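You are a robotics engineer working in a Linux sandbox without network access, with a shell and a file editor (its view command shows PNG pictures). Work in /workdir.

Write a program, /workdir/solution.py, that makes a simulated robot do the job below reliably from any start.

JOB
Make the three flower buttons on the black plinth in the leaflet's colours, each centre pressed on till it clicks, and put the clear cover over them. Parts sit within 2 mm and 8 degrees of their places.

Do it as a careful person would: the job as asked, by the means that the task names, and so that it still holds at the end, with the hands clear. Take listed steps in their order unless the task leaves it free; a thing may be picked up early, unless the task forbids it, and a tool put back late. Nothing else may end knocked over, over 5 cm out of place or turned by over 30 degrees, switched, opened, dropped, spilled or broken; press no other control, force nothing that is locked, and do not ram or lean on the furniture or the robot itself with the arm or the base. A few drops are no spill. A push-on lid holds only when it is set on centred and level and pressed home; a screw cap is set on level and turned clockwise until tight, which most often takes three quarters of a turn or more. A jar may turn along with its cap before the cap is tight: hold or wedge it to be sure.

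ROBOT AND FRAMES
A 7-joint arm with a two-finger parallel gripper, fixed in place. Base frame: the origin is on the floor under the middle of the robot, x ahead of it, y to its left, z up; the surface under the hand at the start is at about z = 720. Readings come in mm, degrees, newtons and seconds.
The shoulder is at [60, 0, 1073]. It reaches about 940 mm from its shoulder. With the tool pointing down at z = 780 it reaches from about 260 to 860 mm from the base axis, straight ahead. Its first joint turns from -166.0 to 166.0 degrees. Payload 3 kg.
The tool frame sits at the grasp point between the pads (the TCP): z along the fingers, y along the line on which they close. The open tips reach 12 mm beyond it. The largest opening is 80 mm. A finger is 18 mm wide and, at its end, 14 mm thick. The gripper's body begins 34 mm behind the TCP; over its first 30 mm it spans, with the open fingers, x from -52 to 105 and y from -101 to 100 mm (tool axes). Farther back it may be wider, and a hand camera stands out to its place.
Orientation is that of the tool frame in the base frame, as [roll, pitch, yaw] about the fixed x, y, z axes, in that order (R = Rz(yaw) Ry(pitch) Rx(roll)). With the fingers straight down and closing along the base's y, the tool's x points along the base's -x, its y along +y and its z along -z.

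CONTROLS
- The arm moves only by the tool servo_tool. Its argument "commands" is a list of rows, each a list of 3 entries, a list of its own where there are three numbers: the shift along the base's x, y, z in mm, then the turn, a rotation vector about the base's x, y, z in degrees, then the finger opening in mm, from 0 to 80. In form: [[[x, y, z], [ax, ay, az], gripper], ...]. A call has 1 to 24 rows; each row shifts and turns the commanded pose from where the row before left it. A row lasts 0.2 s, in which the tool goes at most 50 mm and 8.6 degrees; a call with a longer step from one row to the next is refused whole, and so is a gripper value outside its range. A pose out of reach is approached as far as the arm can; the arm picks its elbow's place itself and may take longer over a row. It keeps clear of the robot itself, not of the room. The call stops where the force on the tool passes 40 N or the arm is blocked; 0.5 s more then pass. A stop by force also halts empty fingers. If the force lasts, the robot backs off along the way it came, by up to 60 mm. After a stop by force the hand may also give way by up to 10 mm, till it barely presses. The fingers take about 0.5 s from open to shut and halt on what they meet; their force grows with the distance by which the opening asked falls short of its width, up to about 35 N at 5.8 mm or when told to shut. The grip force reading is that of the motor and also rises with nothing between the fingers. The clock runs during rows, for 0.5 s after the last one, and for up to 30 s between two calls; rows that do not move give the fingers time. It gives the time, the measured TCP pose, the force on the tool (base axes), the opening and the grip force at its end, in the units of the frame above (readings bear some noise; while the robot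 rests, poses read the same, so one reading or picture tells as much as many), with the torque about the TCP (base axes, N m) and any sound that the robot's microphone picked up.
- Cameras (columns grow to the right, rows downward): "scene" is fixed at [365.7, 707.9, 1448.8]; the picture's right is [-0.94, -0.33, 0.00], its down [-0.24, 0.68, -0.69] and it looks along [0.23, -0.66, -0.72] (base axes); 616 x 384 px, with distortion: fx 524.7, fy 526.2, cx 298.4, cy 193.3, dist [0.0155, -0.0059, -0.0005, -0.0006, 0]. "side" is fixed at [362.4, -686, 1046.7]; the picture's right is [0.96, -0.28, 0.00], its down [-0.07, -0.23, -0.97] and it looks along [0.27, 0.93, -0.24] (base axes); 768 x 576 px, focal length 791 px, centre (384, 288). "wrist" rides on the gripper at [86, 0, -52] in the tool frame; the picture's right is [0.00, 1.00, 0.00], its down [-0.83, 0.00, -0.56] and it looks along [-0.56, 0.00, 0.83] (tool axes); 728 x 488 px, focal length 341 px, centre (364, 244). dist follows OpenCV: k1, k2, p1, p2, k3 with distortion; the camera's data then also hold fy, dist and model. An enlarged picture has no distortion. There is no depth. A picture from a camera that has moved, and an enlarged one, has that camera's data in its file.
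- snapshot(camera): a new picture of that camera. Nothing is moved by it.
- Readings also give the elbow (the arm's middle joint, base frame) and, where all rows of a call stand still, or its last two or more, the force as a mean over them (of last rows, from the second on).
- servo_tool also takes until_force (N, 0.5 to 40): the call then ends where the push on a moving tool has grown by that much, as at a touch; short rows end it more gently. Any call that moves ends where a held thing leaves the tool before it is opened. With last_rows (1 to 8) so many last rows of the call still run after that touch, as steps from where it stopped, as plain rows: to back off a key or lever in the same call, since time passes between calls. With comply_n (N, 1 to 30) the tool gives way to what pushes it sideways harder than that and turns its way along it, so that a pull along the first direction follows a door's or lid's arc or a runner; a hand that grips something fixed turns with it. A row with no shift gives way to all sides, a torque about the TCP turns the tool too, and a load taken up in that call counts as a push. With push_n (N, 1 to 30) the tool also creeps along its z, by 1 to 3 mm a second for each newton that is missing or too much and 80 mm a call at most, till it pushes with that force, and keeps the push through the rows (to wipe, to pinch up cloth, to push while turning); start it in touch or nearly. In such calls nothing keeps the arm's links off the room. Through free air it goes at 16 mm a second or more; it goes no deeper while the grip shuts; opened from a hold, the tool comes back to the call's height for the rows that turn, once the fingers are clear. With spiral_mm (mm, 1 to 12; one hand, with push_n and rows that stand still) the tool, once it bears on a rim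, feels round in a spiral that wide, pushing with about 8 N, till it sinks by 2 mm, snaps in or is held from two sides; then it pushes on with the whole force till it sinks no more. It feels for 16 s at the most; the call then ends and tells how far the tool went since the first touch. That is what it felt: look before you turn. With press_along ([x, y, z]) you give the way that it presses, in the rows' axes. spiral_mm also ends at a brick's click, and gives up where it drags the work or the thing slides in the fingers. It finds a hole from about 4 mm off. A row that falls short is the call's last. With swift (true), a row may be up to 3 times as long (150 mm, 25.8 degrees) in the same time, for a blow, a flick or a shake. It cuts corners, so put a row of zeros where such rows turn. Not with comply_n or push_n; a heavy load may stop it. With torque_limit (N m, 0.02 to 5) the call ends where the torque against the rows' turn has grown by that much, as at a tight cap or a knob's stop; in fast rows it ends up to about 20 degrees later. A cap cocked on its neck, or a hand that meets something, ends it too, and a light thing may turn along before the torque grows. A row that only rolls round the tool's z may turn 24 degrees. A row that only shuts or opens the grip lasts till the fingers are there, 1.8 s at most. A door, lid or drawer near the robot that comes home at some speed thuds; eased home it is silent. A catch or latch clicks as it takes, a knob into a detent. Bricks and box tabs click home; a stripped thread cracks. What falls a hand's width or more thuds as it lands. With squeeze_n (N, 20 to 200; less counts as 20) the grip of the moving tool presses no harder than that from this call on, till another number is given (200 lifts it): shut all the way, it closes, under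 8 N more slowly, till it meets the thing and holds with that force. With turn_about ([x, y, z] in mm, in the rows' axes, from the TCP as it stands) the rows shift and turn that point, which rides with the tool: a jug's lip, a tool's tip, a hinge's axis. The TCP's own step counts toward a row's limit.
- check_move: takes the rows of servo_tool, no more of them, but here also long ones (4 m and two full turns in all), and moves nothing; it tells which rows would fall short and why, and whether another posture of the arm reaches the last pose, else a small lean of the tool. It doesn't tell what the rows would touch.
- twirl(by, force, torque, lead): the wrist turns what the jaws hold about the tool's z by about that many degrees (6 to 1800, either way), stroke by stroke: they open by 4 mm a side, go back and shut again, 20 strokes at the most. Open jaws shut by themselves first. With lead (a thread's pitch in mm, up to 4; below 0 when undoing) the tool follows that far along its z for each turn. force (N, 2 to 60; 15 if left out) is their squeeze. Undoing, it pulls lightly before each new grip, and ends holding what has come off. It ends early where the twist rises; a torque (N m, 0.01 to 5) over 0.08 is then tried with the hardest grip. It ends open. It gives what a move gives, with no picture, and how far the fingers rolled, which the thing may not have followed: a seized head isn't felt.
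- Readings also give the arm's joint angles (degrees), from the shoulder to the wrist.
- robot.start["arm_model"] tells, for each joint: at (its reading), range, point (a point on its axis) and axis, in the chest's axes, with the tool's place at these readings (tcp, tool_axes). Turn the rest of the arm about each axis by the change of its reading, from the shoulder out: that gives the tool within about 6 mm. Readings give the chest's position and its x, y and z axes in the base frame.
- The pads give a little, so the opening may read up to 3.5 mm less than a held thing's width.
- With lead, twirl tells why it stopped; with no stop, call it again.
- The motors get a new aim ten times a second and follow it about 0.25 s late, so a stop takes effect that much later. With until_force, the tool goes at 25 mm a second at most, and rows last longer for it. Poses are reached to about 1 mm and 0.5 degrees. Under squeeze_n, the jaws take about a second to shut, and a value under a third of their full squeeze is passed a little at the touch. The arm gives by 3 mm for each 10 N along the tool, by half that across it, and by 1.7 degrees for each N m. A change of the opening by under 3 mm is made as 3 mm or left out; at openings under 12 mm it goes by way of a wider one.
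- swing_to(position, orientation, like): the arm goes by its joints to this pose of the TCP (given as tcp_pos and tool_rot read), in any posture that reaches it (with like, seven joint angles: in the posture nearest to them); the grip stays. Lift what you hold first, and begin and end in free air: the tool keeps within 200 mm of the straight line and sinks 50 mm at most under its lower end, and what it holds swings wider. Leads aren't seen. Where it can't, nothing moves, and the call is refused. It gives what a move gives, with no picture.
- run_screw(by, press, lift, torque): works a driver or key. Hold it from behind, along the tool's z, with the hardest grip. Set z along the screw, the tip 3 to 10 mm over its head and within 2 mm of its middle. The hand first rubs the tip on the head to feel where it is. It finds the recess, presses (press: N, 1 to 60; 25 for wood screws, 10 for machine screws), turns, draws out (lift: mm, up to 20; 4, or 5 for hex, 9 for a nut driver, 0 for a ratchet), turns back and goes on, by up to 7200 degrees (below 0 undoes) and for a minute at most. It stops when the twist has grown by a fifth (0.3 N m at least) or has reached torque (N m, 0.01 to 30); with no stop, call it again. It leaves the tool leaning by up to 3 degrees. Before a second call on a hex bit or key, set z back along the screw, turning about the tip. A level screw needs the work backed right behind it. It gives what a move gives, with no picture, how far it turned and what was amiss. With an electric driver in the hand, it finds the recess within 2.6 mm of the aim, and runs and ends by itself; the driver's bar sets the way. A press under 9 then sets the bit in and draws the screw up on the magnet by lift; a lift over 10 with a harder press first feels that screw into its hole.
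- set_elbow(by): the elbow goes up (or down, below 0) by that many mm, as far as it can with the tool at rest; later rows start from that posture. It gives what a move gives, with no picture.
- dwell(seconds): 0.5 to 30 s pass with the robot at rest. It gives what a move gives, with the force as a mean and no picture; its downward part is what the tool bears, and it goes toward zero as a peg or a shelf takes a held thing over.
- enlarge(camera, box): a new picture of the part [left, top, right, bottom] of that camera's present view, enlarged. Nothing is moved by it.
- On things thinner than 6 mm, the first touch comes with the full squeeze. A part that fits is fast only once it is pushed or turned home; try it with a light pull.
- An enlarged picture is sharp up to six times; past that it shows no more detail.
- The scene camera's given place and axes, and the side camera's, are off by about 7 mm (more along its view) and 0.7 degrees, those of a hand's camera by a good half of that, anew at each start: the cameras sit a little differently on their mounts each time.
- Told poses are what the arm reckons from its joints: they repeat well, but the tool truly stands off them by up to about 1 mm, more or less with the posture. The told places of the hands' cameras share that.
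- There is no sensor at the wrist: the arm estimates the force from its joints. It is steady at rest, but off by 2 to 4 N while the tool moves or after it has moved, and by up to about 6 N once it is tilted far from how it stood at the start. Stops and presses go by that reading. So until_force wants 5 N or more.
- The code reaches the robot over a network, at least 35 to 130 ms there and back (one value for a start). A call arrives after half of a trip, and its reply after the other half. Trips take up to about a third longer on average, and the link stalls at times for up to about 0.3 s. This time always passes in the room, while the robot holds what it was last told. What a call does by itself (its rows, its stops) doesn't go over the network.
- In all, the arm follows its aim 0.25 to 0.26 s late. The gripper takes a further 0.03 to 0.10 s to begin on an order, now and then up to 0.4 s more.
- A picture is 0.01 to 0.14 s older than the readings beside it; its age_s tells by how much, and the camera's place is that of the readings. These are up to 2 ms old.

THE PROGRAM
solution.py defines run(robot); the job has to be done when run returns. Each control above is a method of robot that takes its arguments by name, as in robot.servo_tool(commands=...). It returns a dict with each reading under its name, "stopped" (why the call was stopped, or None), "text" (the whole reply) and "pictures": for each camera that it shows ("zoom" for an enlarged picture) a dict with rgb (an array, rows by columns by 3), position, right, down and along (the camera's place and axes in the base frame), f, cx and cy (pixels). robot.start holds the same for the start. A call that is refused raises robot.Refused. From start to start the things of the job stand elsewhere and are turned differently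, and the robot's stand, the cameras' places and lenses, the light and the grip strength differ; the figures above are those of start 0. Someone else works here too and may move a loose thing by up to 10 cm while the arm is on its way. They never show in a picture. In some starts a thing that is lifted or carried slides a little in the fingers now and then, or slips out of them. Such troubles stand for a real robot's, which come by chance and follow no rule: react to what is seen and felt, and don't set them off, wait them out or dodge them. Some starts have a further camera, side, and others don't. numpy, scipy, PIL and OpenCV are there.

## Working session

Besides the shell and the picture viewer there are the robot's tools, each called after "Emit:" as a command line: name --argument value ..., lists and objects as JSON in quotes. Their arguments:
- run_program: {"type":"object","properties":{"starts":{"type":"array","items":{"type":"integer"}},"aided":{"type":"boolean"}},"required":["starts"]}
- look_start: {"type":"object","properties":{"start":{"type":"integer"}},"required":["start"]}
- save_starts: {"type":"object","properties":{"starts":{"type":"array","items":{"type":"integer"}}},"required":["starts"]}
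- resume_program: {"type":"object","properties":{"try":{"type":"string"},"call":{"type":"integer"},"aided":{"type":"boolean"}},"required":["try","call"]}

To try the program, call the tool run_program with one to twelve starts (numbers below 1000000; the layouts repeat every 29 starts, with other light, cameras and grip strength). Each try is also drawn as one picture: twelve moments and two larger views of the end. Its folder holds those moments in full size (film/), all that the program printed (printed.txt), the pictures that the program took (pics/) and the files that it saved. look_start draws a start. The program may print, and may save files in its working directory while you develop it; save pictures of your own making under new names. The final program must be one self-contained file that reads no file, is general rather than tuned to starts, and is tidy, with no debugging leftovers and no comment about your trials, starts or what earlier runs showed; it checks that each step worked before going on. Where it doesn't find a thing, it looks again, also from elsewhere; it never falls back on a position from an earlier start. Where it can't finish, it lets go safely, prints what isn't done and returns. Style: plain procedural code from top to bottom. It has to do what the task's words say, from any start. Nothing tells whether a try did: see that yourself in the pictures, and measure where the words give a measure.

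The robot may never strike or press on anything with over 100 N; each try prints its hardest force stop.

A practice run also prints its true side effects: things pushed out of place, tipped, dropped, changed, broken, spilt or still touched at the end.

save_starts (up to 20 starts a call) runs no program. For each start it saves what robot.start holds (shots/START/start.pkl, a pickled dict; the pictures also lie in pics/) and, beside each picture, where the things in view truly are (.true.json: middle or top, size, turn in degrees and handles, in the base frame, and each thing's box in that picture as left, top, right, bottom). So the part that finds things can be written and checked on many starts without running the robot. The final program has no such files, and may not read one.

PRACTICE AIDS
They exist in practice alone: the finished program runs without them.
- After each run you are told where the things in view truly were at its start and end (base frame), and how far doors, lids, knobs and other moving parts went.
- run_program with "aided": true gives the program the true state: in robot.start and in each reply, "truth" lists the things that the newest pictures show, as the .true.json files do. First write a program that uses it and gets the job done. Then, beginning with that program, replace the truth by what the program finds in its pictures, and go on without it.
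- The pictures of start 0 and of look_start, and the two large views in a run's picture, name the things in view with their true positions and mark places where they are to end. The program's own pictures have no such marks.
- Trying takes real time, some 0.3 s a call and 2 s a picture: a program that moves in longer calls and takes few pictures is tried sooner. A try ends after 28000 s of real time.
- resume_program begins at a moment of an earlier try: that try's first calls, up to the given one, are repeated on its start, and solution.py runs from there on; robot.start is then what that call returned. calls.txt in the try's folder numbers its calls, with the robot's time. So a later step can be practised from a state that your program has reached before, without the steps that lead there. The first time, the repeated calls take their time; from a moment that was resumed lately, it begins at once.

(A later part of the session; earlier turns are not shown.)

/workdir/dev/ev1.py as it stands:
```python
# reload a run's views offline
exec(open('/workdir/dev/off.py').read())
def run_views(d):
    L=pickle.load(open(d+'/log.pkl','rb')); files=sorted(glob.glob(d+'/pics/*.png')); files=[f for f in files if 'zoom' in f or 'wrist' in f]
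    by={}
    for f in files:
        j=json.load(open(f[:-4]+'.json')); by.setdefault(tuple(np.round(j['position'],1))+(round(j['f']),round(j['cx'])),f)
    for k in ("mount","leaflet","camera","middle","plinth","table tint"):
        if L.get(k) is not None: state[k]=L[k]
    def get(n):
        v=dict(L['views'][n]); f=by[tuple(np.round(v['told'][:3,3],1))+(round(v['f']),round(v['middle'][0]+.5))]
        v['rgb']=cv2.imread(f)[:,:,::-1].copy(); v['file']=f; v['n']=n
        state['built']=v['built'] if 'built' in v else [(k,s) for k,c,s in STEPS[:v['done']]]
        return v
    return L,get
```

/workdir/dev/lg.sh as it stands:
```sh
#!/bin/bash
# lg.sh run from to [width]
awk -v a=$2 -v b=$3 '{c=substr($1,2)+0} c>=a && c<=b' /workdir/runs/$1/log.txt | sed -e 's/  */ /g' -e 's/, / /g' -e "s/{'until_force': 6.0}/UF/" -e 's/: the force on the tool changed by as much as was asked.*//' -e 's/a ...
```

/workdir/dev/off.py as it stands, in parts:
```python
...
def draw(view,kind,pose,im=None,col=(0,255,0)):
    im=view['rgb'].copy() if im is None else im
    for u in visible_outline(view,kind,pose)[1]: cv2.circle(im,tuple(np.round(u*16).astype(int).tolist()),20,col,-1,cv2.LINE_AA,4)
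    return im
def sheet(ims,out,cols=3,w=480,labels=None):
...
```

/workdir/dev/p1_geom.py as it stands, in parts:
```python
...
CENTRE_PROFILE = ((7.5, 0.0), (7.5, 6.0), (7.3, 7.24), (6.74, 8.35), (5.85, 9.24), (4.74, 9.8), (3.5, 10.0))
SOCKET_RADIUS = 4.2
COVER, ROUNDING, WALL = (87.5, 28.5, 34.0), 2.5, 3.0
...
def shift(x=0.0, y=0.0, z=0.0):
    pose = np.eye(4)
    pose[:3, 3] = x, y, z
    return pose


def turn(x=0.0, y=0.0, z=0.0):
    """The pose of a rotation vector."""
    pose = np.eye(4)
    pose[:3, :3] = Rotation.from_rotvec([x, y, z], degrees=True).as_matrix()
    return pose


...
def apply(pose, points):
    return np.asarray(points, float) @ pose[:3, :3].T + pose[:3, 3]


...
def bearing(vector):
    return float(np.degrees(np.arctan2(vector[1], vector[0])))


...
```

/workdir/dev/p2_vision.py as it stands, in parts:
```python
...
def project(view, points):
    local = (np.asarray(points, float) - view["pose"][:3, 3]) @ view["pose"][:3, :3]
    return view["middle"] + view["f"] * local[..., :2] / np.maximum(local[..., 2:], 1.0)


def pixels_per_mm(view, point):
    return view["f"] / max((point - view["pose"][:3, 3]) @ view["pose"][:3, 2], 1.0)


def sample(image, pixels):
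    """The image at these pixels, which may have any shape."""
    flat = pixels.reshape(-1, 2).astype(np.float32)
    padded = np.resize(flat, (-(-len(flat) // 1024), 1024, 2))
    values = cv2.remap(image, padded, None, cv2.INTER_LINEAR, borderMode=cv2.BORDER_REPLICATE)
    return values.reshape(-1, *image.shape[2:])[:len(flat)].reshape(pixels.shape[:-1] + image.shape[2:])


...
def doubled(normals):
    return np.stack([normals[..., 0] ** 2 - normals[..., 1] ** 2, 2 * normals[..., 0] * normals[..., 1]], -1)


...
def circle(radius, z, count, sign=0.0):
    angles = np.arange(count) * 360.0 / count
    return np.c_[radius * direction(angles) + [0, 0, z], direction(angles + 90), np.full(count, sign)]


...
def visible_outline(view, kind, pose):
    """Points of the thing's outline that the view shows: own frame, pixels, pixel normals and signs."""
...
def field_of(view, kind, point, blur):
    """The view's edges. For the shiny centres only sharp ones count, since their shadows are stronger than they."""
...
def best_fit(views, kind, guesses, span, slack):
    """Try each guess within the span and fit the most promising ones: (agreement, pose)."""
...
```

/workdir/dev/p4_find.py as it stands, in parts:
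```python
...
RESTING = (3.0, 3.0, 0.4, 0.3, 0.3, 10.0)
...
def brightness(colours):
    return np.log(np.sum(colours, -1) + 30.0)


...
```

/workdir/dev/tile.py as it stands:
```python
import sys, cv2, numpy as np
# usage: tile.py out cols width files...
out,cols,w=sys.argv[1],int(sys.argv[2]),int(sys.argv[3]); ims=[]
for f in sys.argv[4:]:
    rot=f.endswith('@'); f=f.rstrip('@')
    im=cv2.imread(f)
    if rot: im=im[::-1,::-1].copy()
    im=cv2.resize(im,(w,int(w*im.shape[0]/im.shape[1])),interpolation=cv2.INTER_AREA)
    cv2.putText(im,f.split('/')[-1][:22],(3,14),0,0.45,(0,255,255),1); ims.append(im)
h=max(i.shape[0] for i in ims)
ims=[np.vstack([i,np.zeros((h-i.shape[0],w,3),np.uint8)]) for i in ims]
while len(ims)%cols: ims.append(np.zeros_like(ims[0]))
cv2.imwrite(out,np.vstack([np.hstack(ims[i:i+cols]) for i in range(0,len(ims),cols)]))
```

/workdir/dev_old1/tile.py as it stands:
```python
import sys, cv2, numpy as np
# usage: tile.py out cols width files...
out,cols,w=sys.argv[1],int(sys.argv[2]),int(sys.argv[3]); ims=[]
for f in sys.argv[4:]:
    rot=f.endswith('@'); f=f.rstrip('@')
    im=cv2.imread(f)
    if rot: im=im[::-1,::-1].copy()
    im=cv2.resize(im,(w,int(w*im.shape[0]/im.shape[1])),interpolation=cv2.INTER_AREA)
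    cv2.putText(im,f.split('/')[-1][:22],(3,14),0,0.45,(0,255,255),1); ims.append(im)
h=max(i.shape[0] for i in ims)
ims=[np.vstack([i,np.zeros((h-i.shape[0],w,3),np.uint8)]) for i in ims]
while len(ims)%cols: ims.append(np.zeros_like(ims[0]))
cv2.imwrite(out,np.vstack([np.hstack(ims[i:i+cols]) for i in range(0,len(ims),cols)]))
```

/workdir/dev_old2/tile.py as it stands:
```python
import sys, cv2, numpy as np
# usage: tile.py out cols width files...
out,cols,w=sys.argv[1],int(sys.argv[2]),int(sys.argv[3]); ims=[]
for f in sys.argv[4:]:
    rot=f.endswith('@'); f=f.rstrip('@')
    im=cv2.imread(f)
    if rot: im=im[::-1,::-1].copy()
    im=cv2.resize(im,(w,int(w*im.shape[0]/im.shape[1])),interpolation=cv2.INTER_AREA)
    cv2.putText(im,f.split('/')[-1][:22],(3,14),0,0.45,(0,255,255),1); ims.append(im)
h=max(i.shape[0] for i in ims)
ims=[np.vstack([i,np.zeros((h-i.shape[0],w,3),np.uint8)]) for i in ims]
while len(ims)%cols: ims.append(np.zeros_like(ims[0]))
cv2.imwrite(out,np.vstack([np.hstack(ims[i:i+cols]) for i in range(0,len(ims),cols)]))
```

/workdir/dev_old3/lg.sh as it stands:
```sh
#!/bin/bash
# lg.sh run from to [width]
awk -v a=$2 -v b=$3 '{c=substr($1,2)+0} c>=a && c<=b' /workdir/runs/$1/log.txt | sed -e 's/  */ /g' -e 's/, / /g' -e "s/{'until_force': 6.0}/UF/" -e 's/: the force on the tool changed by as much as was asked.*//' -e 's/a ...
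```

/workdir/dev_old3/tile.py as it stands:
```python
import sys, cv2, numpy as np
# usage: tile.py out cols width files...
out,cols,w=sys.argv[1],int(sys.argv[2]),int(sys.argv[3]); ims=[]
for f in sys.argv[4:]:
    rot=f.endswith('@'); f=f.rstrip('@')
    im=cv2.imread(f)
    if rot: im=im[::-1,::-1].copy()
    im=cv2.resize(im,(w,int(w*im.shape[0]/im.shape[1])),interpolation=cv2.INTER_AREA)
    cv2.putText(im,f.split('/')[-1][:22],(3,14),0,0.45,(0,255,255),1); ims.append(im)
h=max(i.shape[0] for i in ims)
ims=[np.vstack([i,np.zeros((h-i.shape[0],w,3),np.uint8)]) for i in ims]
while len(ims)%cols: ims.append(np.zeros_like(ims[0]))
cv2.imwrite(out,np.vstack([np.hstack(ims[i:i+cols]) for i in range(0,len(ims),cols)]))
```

```bash
cd /workdir/dev && cat > k1.py <<'EOF'
exec(open('ev1.py').read())
L,get=run_views('/workdir/runs/029_start37')
ns=[236,238,240,270,332,358,360,362,443,445,447,298,300,302,498,500,502,526,528,530]
P={236:(919,-42),238:(919,-42),240:(919,-42),270:(852,9),332:(536,-109)}
ims=[];lab=[]
for n in ns:
    try: v=get(n)
    except KeyError: print('no',n); continue
    p=P.get(n) or ((547,-8) if 350<n<370 else (549,-8) if 440<n<450 else (541,86) if n<310 else (556,-8) if n<510 else (552,-11))
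    c=project(v,[[*p,725]])[0]; s=pixels_per_mm(v,np.array([*p,725.]))*16
    M=np.array([[120/s,0,120-c[0]*120/s],[0,120/s,120-c[1]*120/s]])
    ims.append(cv2.warpAffine(v['rgb'],M,(240,240))); lab.append('%d %.1f'%(n,s/16))
sheet(ims,'/workdir/dev/m.png',5,240,lab)
EOF
python3 k1.py
```

```text
(no output)
```

View /workdir/dev/m.png

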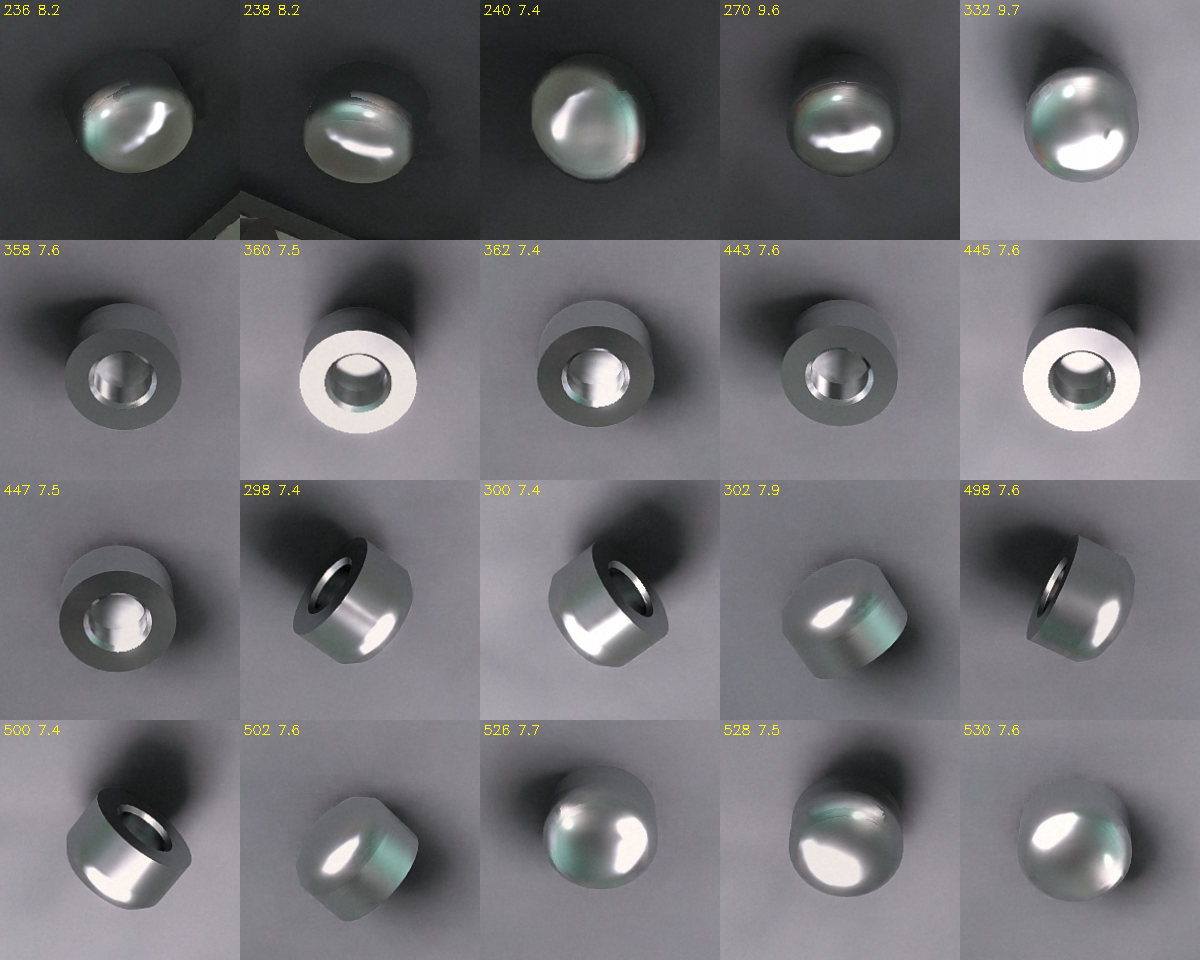

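```bash
cd /workdir/dev && ./lg.sh 029_start35 228 258 190 | grep -v "^\[[0-9]* [0-9]*s\] s[0-9]" | cut -c1-150; grep SURVEY ../runs/029_start35/log.txt | head -1;  ./lg.sh 029_start40 252 280 190 | grep -v "^\[[0-9]* [0-9]*s\] s[0-9]"| cut -c1-150; ./lg.sh 029_start40 344 400 190 | grep -v "^\[[0-9]* [0-9]*s\] s[0-9]"| cut -c1-150
```

```text
[228 286s] PLACE centre None 0 True
[230 288s] see_plinth seats 0.89 [197.77 573.09 747.17] yaw 88.6 tilt 0.5 | tool [50.22 -0.24 86.51] yaw 162.3 tilt 179.7 pic 230
[231 288s] sits_right large 0.99 [197.36 573.07 750.82] yaw 89.2 tilt 3.2 | tool [50.39 0.17 82.87] yaw 161.7 tilt 176.8 pic 231
[232 288s] sits_right small 0.98 [197.72 573.13 753.82] yaw 126.0 tilt 1.7 | tool [50.18 -0.22 79.87] yaw 124.9 tilt 178.3 pic 232
[234 291s] looks_right centre 0.63 [282.84 450.5 719.98] yaw -3.1 tilt 0.3 | tool [46.75 1.62 84.39] yaw -119.2 tilt 179.9 pic 234
[234 291s] plan centre [282.85 450.53 719.98] yaw -3.1 tilt 0.0 [75. 0. 0.] gap 8.3 reach 283.4 clutter 0.0
[236 293s] grasp centre 0.01 [282.19 449.24 719.98] yaw -3.1 tilt 0.0 | tool [ 1.85 0.49 45.55] yaw -105.0 tilt 179.9 pic 236
[236 293s] PICK centre None None
[239 295s] looks_right centre 0.01 [284.09 441.67 729.98] yaw 0.0 tilt 180.0 | tool [57.54 -6.15 75.56] yaw -122.2 tilt 0.2 pic 239
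[239 295s] NOTE INSP-centre
[253 314s] SURVEY plinth [197.77 573.09 746.69] yaw 88.6 tilt 0.5 True [('c' 350 674) ('c' 277 505) ('c' 202 773)]
[255 329s] looks_right centre 0.58 [349.98 677.75 719.95] yaw 8.5 tilt 0.3 | tool [46.24 1.9 84.05] yaw -125.9 tilt 179.4 pic 255
[255 329s] plan centre [349.99 677.84 719.96] yaw 8.5 tilt 0.0 [0. 0. 0.] gap 26.9 reach 56.1 clutter 0.0
[257 333s] grasp centre 0.71 [349.84 678.59 720.03] yaw 8.5 tilt 0.1 | tool [-0.28 0.03 44.91] yaw 180.0 tilt 179.7 pic 257
[13 17s] SURVEY plinth [197.84 573.36 747.34] yaw 88.5 tilt 0.7 False [('b', 334, 580), ('b', 444, 573), ('b', 410, 778), ('lo', -33, 650), ('lp', -64, 718), ('lg', -3, 581), ('sw', 0, 747), ('sy', 61, 610), ('sr', 31, 678), ('c', 281, 557), ('c', 283, 447), ('c', 351, 678), ('c', 202, 773)]
[252 330s] see_plinth seats 0.93 [467.25 -66.28 747.7 ] yaw 90.9 tilt 0.6 | tool [51.18 -1.09 86.17] yaw 81.2 tilt 179.2 pic 252
[253 330s] sits_right large 0.99 [467.1 -65.76 751.36] yaw 90.8 tilt 1.4 | tool [51.38 -0.59 82.4 ] yaw 81.2 tilt 178.7 pic 253
[254 330s] sits_right small 0.99 [467.26 -66.08 754.25] yaw 126.8 tilt 1.0 | tool [51.17 -0.88 79.51] yaw 45.3 tilt 179.2 pic 254
[256 334s] looks_right centre 0.67 [ 778.89 -209.23 720.15] yaw 0.3 tilt 0.2 | tool [37.69 0.43 84.71] yaw 164.8 tilt 179.5 pic 256
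[256 334s] plan centre [ 778.89 -209.23 720.14] yaw 0.3 tilt 0.0 [345. 0. 0.] gap 24.8 reach 45.0 clutter 0.1
[258 336s] grasp centre 0.01 [ 780.63 -210.27 720.14] yaw 0.3 tilt 0.0 | tool [-2.48 -0.65 44.88] yaw 164.8 tilt 179.9 pic 258
[258 336s] PICK centre None None
[261 339s] looks_right centre 0.01 [ 774.37 -217.71 720.15] yaw 0.0 tilt 0.0 | tool [40.66 -9.43 85.01] yaw 165.1 tilt 179.9 pic 261
[261 339s] NOTE INSP-centre
[275 359s] SURVEY plinth [467.25 -66.28 746.91] yaw 90.9 tilt 0.6 True [('c' 652 -22) ('c' 682 -198) ('c' 771 7)]
[277 375s] looks_right centre 0.70 [652.8 -22.96 720.05] yaw -0.5 tilt 0.3 | tool [49.78 -0.79 84.64] yaw 178.9 tilt 179.6 pic 277
[277 375s] plan centre [652.42 -22.85 720.05] yaw -0.5 tilt 0.0 [0. 0. 0.] gap 37.0 reach 196.9 clutter 0.0
[279 377s] grasp centre 0.72 [652.9 -22.75 720.16] yaw -0.5 tilt 0.0 | tool [-0.67 -0.17 45.06] yaw 179.6 tilt 179.9 pic 279
[344 450s] PICK cover None None
[346 452s] looks_right cover 0.69 [762.14 7.21 754.38] yaw 87.3 tilt 0.2 | tool [ 41.67 -1.29 130.17] yaw 93.3 tilt 179.7 pic 346
[346 452s] plan cover [760.53 7.05 754.4 ] yaw 86.1 tilt 0.1 [0. 0. 0.] gap 7.6 reach 97.2 clutter 0.0
[348 456s] grasp cover 0.66 [762.07 8.38 754.35] yaw 87.2 tilt 0.3 | tool [-14.09 -0.62 34.04] yaw 178.5 tilt 179.9 pic 348
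[351 461s] PICK cover None [-11.57 0. 1.59] yaw -180.0 tilt 180.0
[354 466s] NOTE LOST ('cover' None 1) [627.84 -28.71 799.79]
[356 469s] NOTE LEAVE cover [627.84 -28.71 799.79] yaw 0.0 tilt 0.0 TRUE [([655.0 -20.0 737.0] -167.0 0)]
[356 469s] PLACE cover None 1 False
[369 506s] looks_right cover 0.20 [654.34 -22.41 752.41] yaw 11.9 tilt 10.9 | tool [ 18.49 -0.17 153.61] yaw 106.0 tilt 169.3 pic 365
[369 506s] looks_right cover 0.46 [654.66 -21.33 752.42] yaw 12.1 tilt 11.4 | tool [ 19.65 0.46 153.33] yaw -154.0 tilt 168.6 pic 367
[369 506s] looks_right cover 0.44 [653.7 -23.27 752.41] yaw 12.3 tilt 11.8 | tool [ 20.68 1.31 153.8 ] yaw -54.3 tilt 168.4 pic 369
[376 526s] looks_right cover 0.27 [541.96 -76.93 752.72] yaw 90.0 tilt 9.9 | tool [ 23.04 -2.64 158.76] yaw 22.0 tilt 170.2 pic 372
[376 526s] looks_right cover 0.24 [542.07 -76.39 752.73] yaw 90.7 tilt 10.2 | tool [ 22.53 2.36 159.75] yaw 121.1 tilt 169.6 pic 374
[376 526s] looks_right cover 0.29 [542.3 -76.36 752.72] yaw 90.4 tilt 9.9 | tool [ 16.8 0.29 159.74] yaw -138.4 tilt 170.0 pic 376
[383 546s] looks_right cover 0.23 [542.39 -55.75 754.76] yaw 90.5 tilt 11.6 | tool [ 15.04 -6.1 160.62] yaw 24.8 tilt 168.2 pic 379
[383 546s] looks_right cover 0.24 [542.21 -57.18 754.76] yaw 90.2 tilt 11.4 | tool [ 27.43 -7.04 159.3 ] yaw 124.6 tilt 168.7 pic 381
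[383 546s] looks_right cover 0.31 [542.9 -57.29 754.76] yaw 90.4 tilt 11.9 | tool [ 26.04 8.85 159.72] yaw -135.2 tilt 168.2 pic 383
[383 546s] NOTE SEARCH- cover [627.84 -28.71 799.79] yaw 0.0 tilt 0.0 TRUE [([655.0 -20.0 737.0] -167.0 0)]
[395 570s] SURVEY plinth [467.1 -65.92 746.91] yaw 90.0 tilt 0.6 True [('c' 655 -21)]
[397 584s] looks_right cover 0.59 [655.94 -20.56 753.46] yaw 13.2 tilt 0.1 | tool [ 49.87 0.48 130.2 ] yaw 164.8 tilt 179.9 pic 397
[397 584s] plan cover [655.83 -20.58 753.47] yaw 13.2 tilt 0.1 [0. 0. 0.] gap 36.0 reach 210.2 clutter 0.0
[399 586s] grasp cover 0.53 [655.45 -20.49 753.82] yaw 13.1 tilt 0.2 | tool [-12.29 0.18 34.22] yaw -179.8 tilt 179.8 pic 399
```

```bash
cd /workdir/dev && cat > k2.py <<'EOF'
exec(open('ev1.py').read())
_o=outline
def outline(kind,eye): return circle(SOCKET_RADIUS,0.0,40) if kind=='socket' else _o(kind,eye)
def sock(v,pose):
    _, pixels, normals, _ = visible_outline(v, 'socket', pose)
    return float((sample(field_of(v, 'centre', pose[:3, 3], 0.15), pixels) * doubled(normals)).sum(1).mean()) if len(pixels) else 0
up=[]
for d in sorted(glob.glob('/workdir/runs/02[6789]*')):
    try: L,get=run_views(d)
    except Exception as e: continue
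    for who,kind,sc,pose,ns in L['fits'] or []:
        if kind=='centre' and who in('inspect','looks_right') and sc>0.35 and not (d.endswith('029_start37') and 290<ns[0]<520 and ns[0]!=332):
            try: v=get(ns[0])
            except KeyError: continue
            p=shift(pose[0,3],pose[1,3],720)
            a,pa=best_fit([v],'centre',[p],6,RESTING); b,pb=best_fit([v],'centre',[p@shift(z=10)@turn(x=180)],6,RESTING)
            up.append((a,b,sock(v,pb)))
up=np.array(up); print(len(up),'upright: a',np.percentile(up[:,0],[0,10,50,100]),'b',np.percentile(up[:,1],[0,50,90,100]),'sock',np.percentile(up[:,2],[0,50,90,100]), 'b-a',np.percentile(up[:,1]-up[:,0],[0,50,90,100]))
L,get=run_views('/workdir/runs/029_start37')
for n,xy in [(358,(547,-8)),(360,(547,-8)),(362,(547,-8)),(443,(549,-8)),(445,(549,-8)),(447,(549,-8)),(470,(569,-15)),(472,(569,-15)),(474,(569,-15))]:
    v=get(n); p=shift(*xy,720)
    a,pa=best_fit([v],'centre',[p],6,RESTING); b,pb=best_fit([v],'centre',[p@shift(z=10)@turn(x=180)],6,RESTING)
    print(n,'%.2f %.2f %.2f'%(a,b,sock(v,pb)),pb[:3,3])
# side profile
ims=[]
for n,xy in [(298,(541,86)),(302,(541,86)),(498,(556,-8)),(502,(556,-8))]:
    vs=[get(k) for k in ((298,300,302) if n<400 else (498,500,502))]
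    g=[shift(*xy,727.5)@turn(z=w)@turn(y=90)@shift(z=-5) for w in range(0,360,15)]
    s,p=best_fit(vs,'centre',g,3,RESTING); v=get(n); print(n,s,p[:3,3],bearing(p[:3,2]))
    im=draw(v,'centre',p); c=project(v,[[*xy,727]])[0]; k=pixels_per_mm(v,np.array([*xy,725.]))*12
    ims.append(cv2.warpAffine(im,np.array([[200/k,0,200-c[0]*200/k],[0,200/k,200-c[1]*200/k]]),(400,400)))
sheet(ims,'/workdir/dev/m.png',4,300)
EOF
python3 k2.py
```

```text
88 upright: a [0.42 0.47 0.6  0.84] b [0.24 0.52 0.73 0.8 ] sock [-0.08  0.12  0.61  0.81] b-a [-0.28 -0.1   0.08  0.27]
358 0.49 0.67 0.49 [547.54  -7.98 730.04]
360 0.69 0.76 0.86 [547.81  -7.65 730.03]
362 0.68 0.77 0.51 [547.68  -7.73 730.23]
443 0.49 0.69 0.39 [548.89  -7.65 730.04]
445 0.70 0.77 0.81 [549.24  -7.53 730.03]
447 0.66 0.73 0.45 [548.82  -7.31 730.02]
470 0.45 0.71 0.39 [569.07 -14.16 730.05]
472 0.71 0.76 0.71 [569.59 -14.1  730.18]
474 0.66 0.73 0.36 [569.35 -13.8  730.03]
298 0.6350357236173447 [535.51  86.27 727.42] -0.5321100728296435
302 0.6350357236173447 [535.51  86.27 727.42] -0.5321100728296435
498 0.6031010561354511 [551.15  -7.14 727.28] 3.6486602374158803
502 0.6031010561354511 [551.15  -7.14 727.28] 3.6486602374158803
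```

View /workdir/dev/m.png

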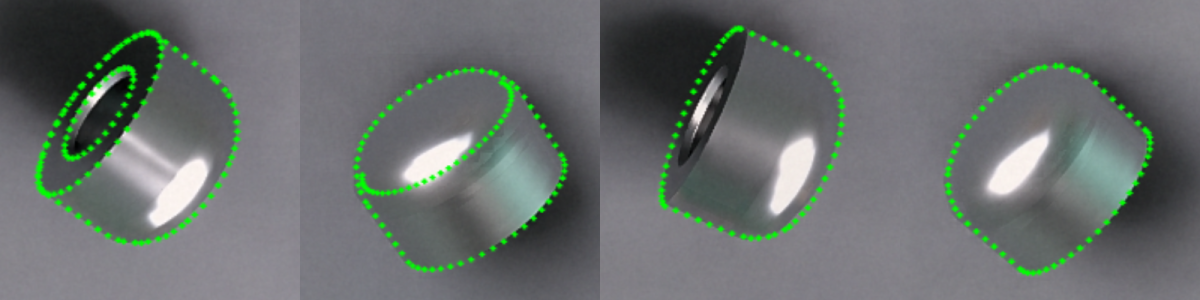

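```bash
cd /workdir/dev && cat > k3.py <<'EOF'
exec(open('ev1.py').read())
def ann(v,pose):
    pts=apply(pose,np.vstack([circle(r,0.0,24)[:,:3] for r in (5.0,5.9,6.8)]))
    l=brightness(sample(v['rgb'],project(v,pts)).astype(float))
    inner=brightness(sample(v['rgb'],project(v,apply(pose,np.vstack([circle(r,0.0,24)[:,:3] for r in (3.0,3.7)])))).astype(float))
    return np.percentile(abs(l-np.median(l)),75), np.median(abs(inner-np.median(l)))
up=[]
for d in sorted(glob.glob('/workdir/runs/02[6789]*')):
    try: L,get=run_views(d)
    except Exception as e: continue
    for who,kind,sc,pose,ns in L['fits'] or []:
        if kind=='centre' and who in('inspect','looks_right') and sc>0.35 and not (d.endswith('029_start37') and 290<ns[0]<520 and ns[0]!=332):
            try: v=get(ns[0])
            except KeyError: continue
            p=shift(pose[0,3],pose[1,3],720)
            b,pb=best_fit([v],'centre',[p@shift(z=10)@turn(x=180)],6,RESTING)
            up.append(ann(v,pb))
up=np.array(up); print(len(up),'upright',np.percentile(up[:,0],[0,2,10,50,100]),np.percentile(up[:,1],[0,10,50,100]),np.percentile(up[:,1]/up[:,0],[0,50,90,100]))
L,get=run_views('/workdir/runs/029_start37')
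for n,xy in [(358,(547,-8)),(360,(547,-8)),(362,(547,-8)),(443,(549,-8)),(445,(549,-8)),(447,(549,-8)),(470,(569,-15)),(472,(569,-15)),(474,(569,-15))]:
    v=get(n); p=shift(*xy,720)
    b,pb=best_fit([v],'centre',[p@shift(z=10)@turn(x=180)],6,RESTING)
    print(n,np.array(ann(v,pb)).round(3).tolist())
EOF
python3 k3.py
```

```text
88 upright [0.   0.06 0.11 0.31 0.57] [0.08 0.17 0.22 0.43] [  0.19   0.75   1.99 234.93]
358 [0.088, 0.243]
360 [0.007, 0.671]
362 [0.137, 0.677]
443 [0.084, 0.305]
445 [0.01, 0.755]
447 [0.164, 0.688]
470 [0.076, 0.299]
472 [0.143, 0.847]
474 [0.164, 0.624]
```

```bash
cd /workdir/dev && cat > k4.py <<'EOF'
exec(open('ev1.py').read())
L,get=run_views('/workdir/runs/029_start37'); ims=[]
for n,xy in [(358,(547,-8)),(360,(547,-8)),(362,(547,-8)),(474,(569,-15))]:
    v=get(n); p=shift(*xy,720)
    b,pb=best_fit([v],'centre',[p@shift(z=10)@turn(x=180)],6,RESTING)
    c=project(v,[[*xy,727]])[0]; k=pixels_per_mm(v,np.array([*xy,725.]))*11
    im=cv2.warpAffine(v['rgb'],np.array([[200/k,0,200-c[0]*200/k],[0,200/k,200-c[1]*200/k]]),(400,400),flags=cv2.INTER_CUBIC)
    for u in visible_outline(v,'centre',pb)[1]: cv2.circle(im,tuple(np.round(((u-c)*200/k+200)*16).astype(int).tolist()),20,(0,255,0),-1,cv2.LINE_AA,4)
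    ims.append(im)
sheet(ims,'/workdir/dev/m.png',4,400)
EOF
python3 k4.py
```

```text
(no output)
```

View /workdir/dev/m.png

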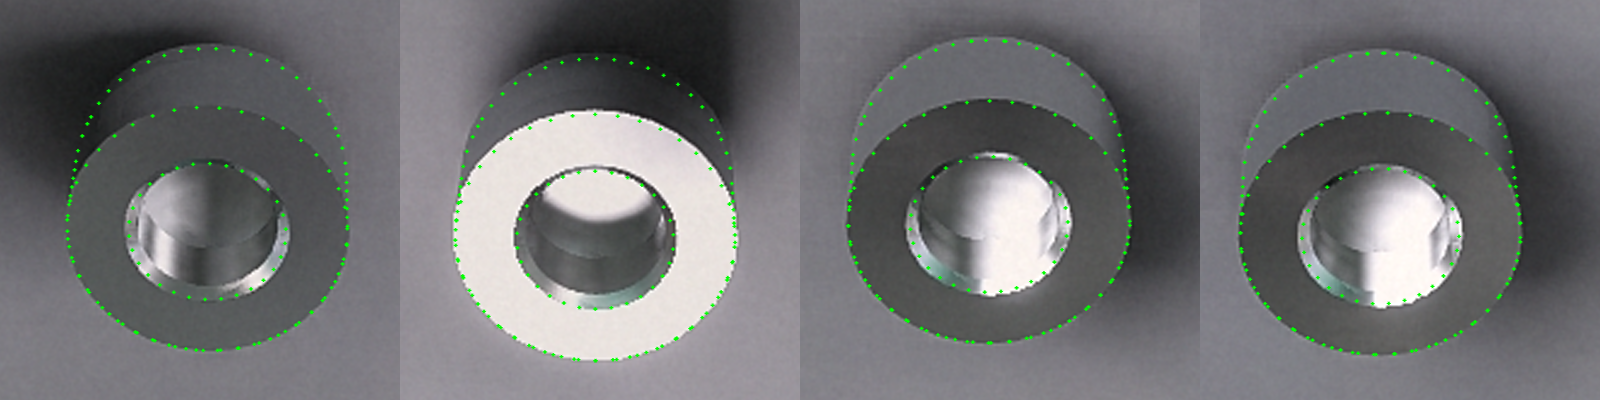

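```bash
cd /workdir/dev && sed -i 's/^SOCKET_RADIUS = 4.2/SOCKET_RADIUS = 4.4/' p1_geom.py && cat > k3.py <<'EOF'
exec(open('ev1.py').read())
def ann(v,pose):
    def ring(r): return brightness(sample(v['rgb'],project(v,apply(pose,circle(r,0.0,36)[:,:3]))).astype(float))
    a,b,c,d=ring(3.9),ring(4.9),ring(5.9),ring(6.9)
    rough=np.mean(abs(b-c))+np.mean(abs(c-d))
    return np.mean(abs(a-b)), rough, np.mean(abs(a-b))/(rough+0.02)
up=[]
for d in sorted(glob.glob('/workdir/runs/02[6789]*')):
    try: L,get=run_views(d)
    except Exception as e: continue
    for who,kind,sc,pose,ns in L['fits'] or []:
        if kind=='centre' and who in('inspect','looks_right') and sc>0.35 and not (d.endswith('029_start37') and 290<ns[0]<520 and ns[0]!=332):
            try: v=get(ns[0])
            except KeyError: continue
            p=shift(pose[0,3],pose[1,3],720)
            b,pb=best_fit([v],'centre',[p@shift(z=10)@turn(x=180)],6,RESTING)
            up.append(ann(v,pb))
            if up[-1][2]>1.2: print(v['file'],up[-1],b)
up=np.array(up); print(len(up),'upright',np.percentile(up,[0,10,50,90,100],axis=0).T)
L,get=run_views('/workdir/runs/029_start37')
for n,xy in [(358,(547,-8)),(360,(547,-8)),(362,(547,-8)),(443,(549,-8)),(445,(549,-8)),(447,(549,-8)),(470,(569,-15)),(472,(569,-15)),(474,(569,-15))]:
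    v=get(n); p=shift(*xy,720)
    b,pb=best_fit([v],'centre',[p@shift(z=10)@turn(x=180)],6,RESTING)
    print(n,np.array(ann(v,pb)).round(3).tolist(),'%.2f'%b)
EOF
python3 k3.py
```

```text
/workdir/runs/026_start37/pics/324_zoom.png (np.float64(0.25371284725997734), np.float64(0.046262188155924894), np.float64(3.8289234678298403)) 0.7768653593136433
/workdir/runs/026_start37/pics/333_zoom.png (np.float64(0.29052790570915626), np.float64(0.05355383783588155), np.float64(3.9498673931522426)) 0.8020968677935908
/workdir/runs/026_start37/pics/342_zoom.png (np.float64(0.27806778003698607), np.float64(0.05987964036186688), np.float64(3.4810845263861587)) 0.8016273120698931
/workdir/runs/026_start37/pics/346_zoom.png (np.float64(0.2877908093709178), np.float64(0.049835788748800375), np.float64(4.120964544498846)) 0.8106707042842501
/workdir/runs/026_start37/pics/355_zoom.png (np.float64(0.27418664456231134), np.float64(0.05653293187608166), np.float64(3.58259690098193)) 0.7579368893411136
/workdir/runs/028_start30/pics/933_zoom.png (np.float64(0.32614422610786736), np.float64(0.056637792224205494), np.float64(4.255657902484005)) 0.7628686151544463
/workdir/runs/028_start35/pics/555_zoom.png (np.float64(0.3322754458243698), np.float64(0.01849150709305704), np.float64(8.632435332320474)) 0.8099090078132195
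/workdir/runs/028_start35/pics/685_zoom.png (np.float64(0.34400576381084885), np.float64(0.025126380857855308), np.float64(7.623163153598358)) 0.8070926014985387
/workdir/runs/028_start35/pics/809_zoom.png (np.float64(0.3311759082369425), np.float64(0.02007196416145132), np.float64(8.264528958516317)) 0.7964279708133204
/workdir/runs/028_start35/pics/940_zoom.png (np.float64(0.32987006142648845), np.float64(0.02466748823103019), np.float64(7.385014794660651)) 0.7565605576358859
/workdir/runs/028_start35/pics/1049_zoom.png (np.float64(0.33786840921351097), np.float64(0.01857456892951813), np.float64(8.758838234352021)) 0.7568744006582578
/workdir/runs/028_start40/pics/922_zoom.png (np.float64(0.3643456647434105), np.float64(0.05932897582299115), np.float64(4.592844682079152)) 0.8086194429533486
/workdir/runs/028_start40/pics/1068_zoom.png (np.float64(0.3939991317830423), np.float64(0.060107824427734755), np.float64(4.918360155173965)) 0.8624546276410736
/workdir/runs/028_start40/pics/1228_zoom.png (np.float64(0.24829264644102544), np.float64(0.002414403121171397), np.float64(11.077370434482015)) 0.819144620710903
/workdir/runs/028_start40/pics/1236_zoom.png (np.float64(0.30976252678867616), np.float64(0.06231679115801374), np.float64(3.7630539581415645)) 0.7917618293550747
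88 upright [[ 0.03  0.06  0.11  0.32  0.39]
 [ 0.    0.06  0.47  0.67  0.86]
 [ 0.05  0.09  0.24  4.16 11.08]]
358 [0.398, 0.028, 8.249] 0.77
360 [0.464, 0.015, 13.207] 0.81
362 [0.59, 0.071, 6.49] 0.82
443 [0.371, 0.026, 7.983] 0.79
445 [0.529, 0.017, 14.267] 0.82
447 [0.604, 0.066, 7.053] 0.79
470 [0.363, 0.026, 7.909] 0.78
472 [0.649, 0.138, 4.115] 0.76
474 [0.561, 0.064, 6.668] 0.82
```

```bash
cd /workdir/runs && python3 ../dev/tile.py ../dev/m.png 5 280 026_start37/pics/324_zoom.png 028_start30/pics/933_zoom.png 028_start35/pics/555_zoom.png 028_start40/pics/922_zoom.png 028_start40/pics/1228_zoom.png
```

```text
(no output)
```

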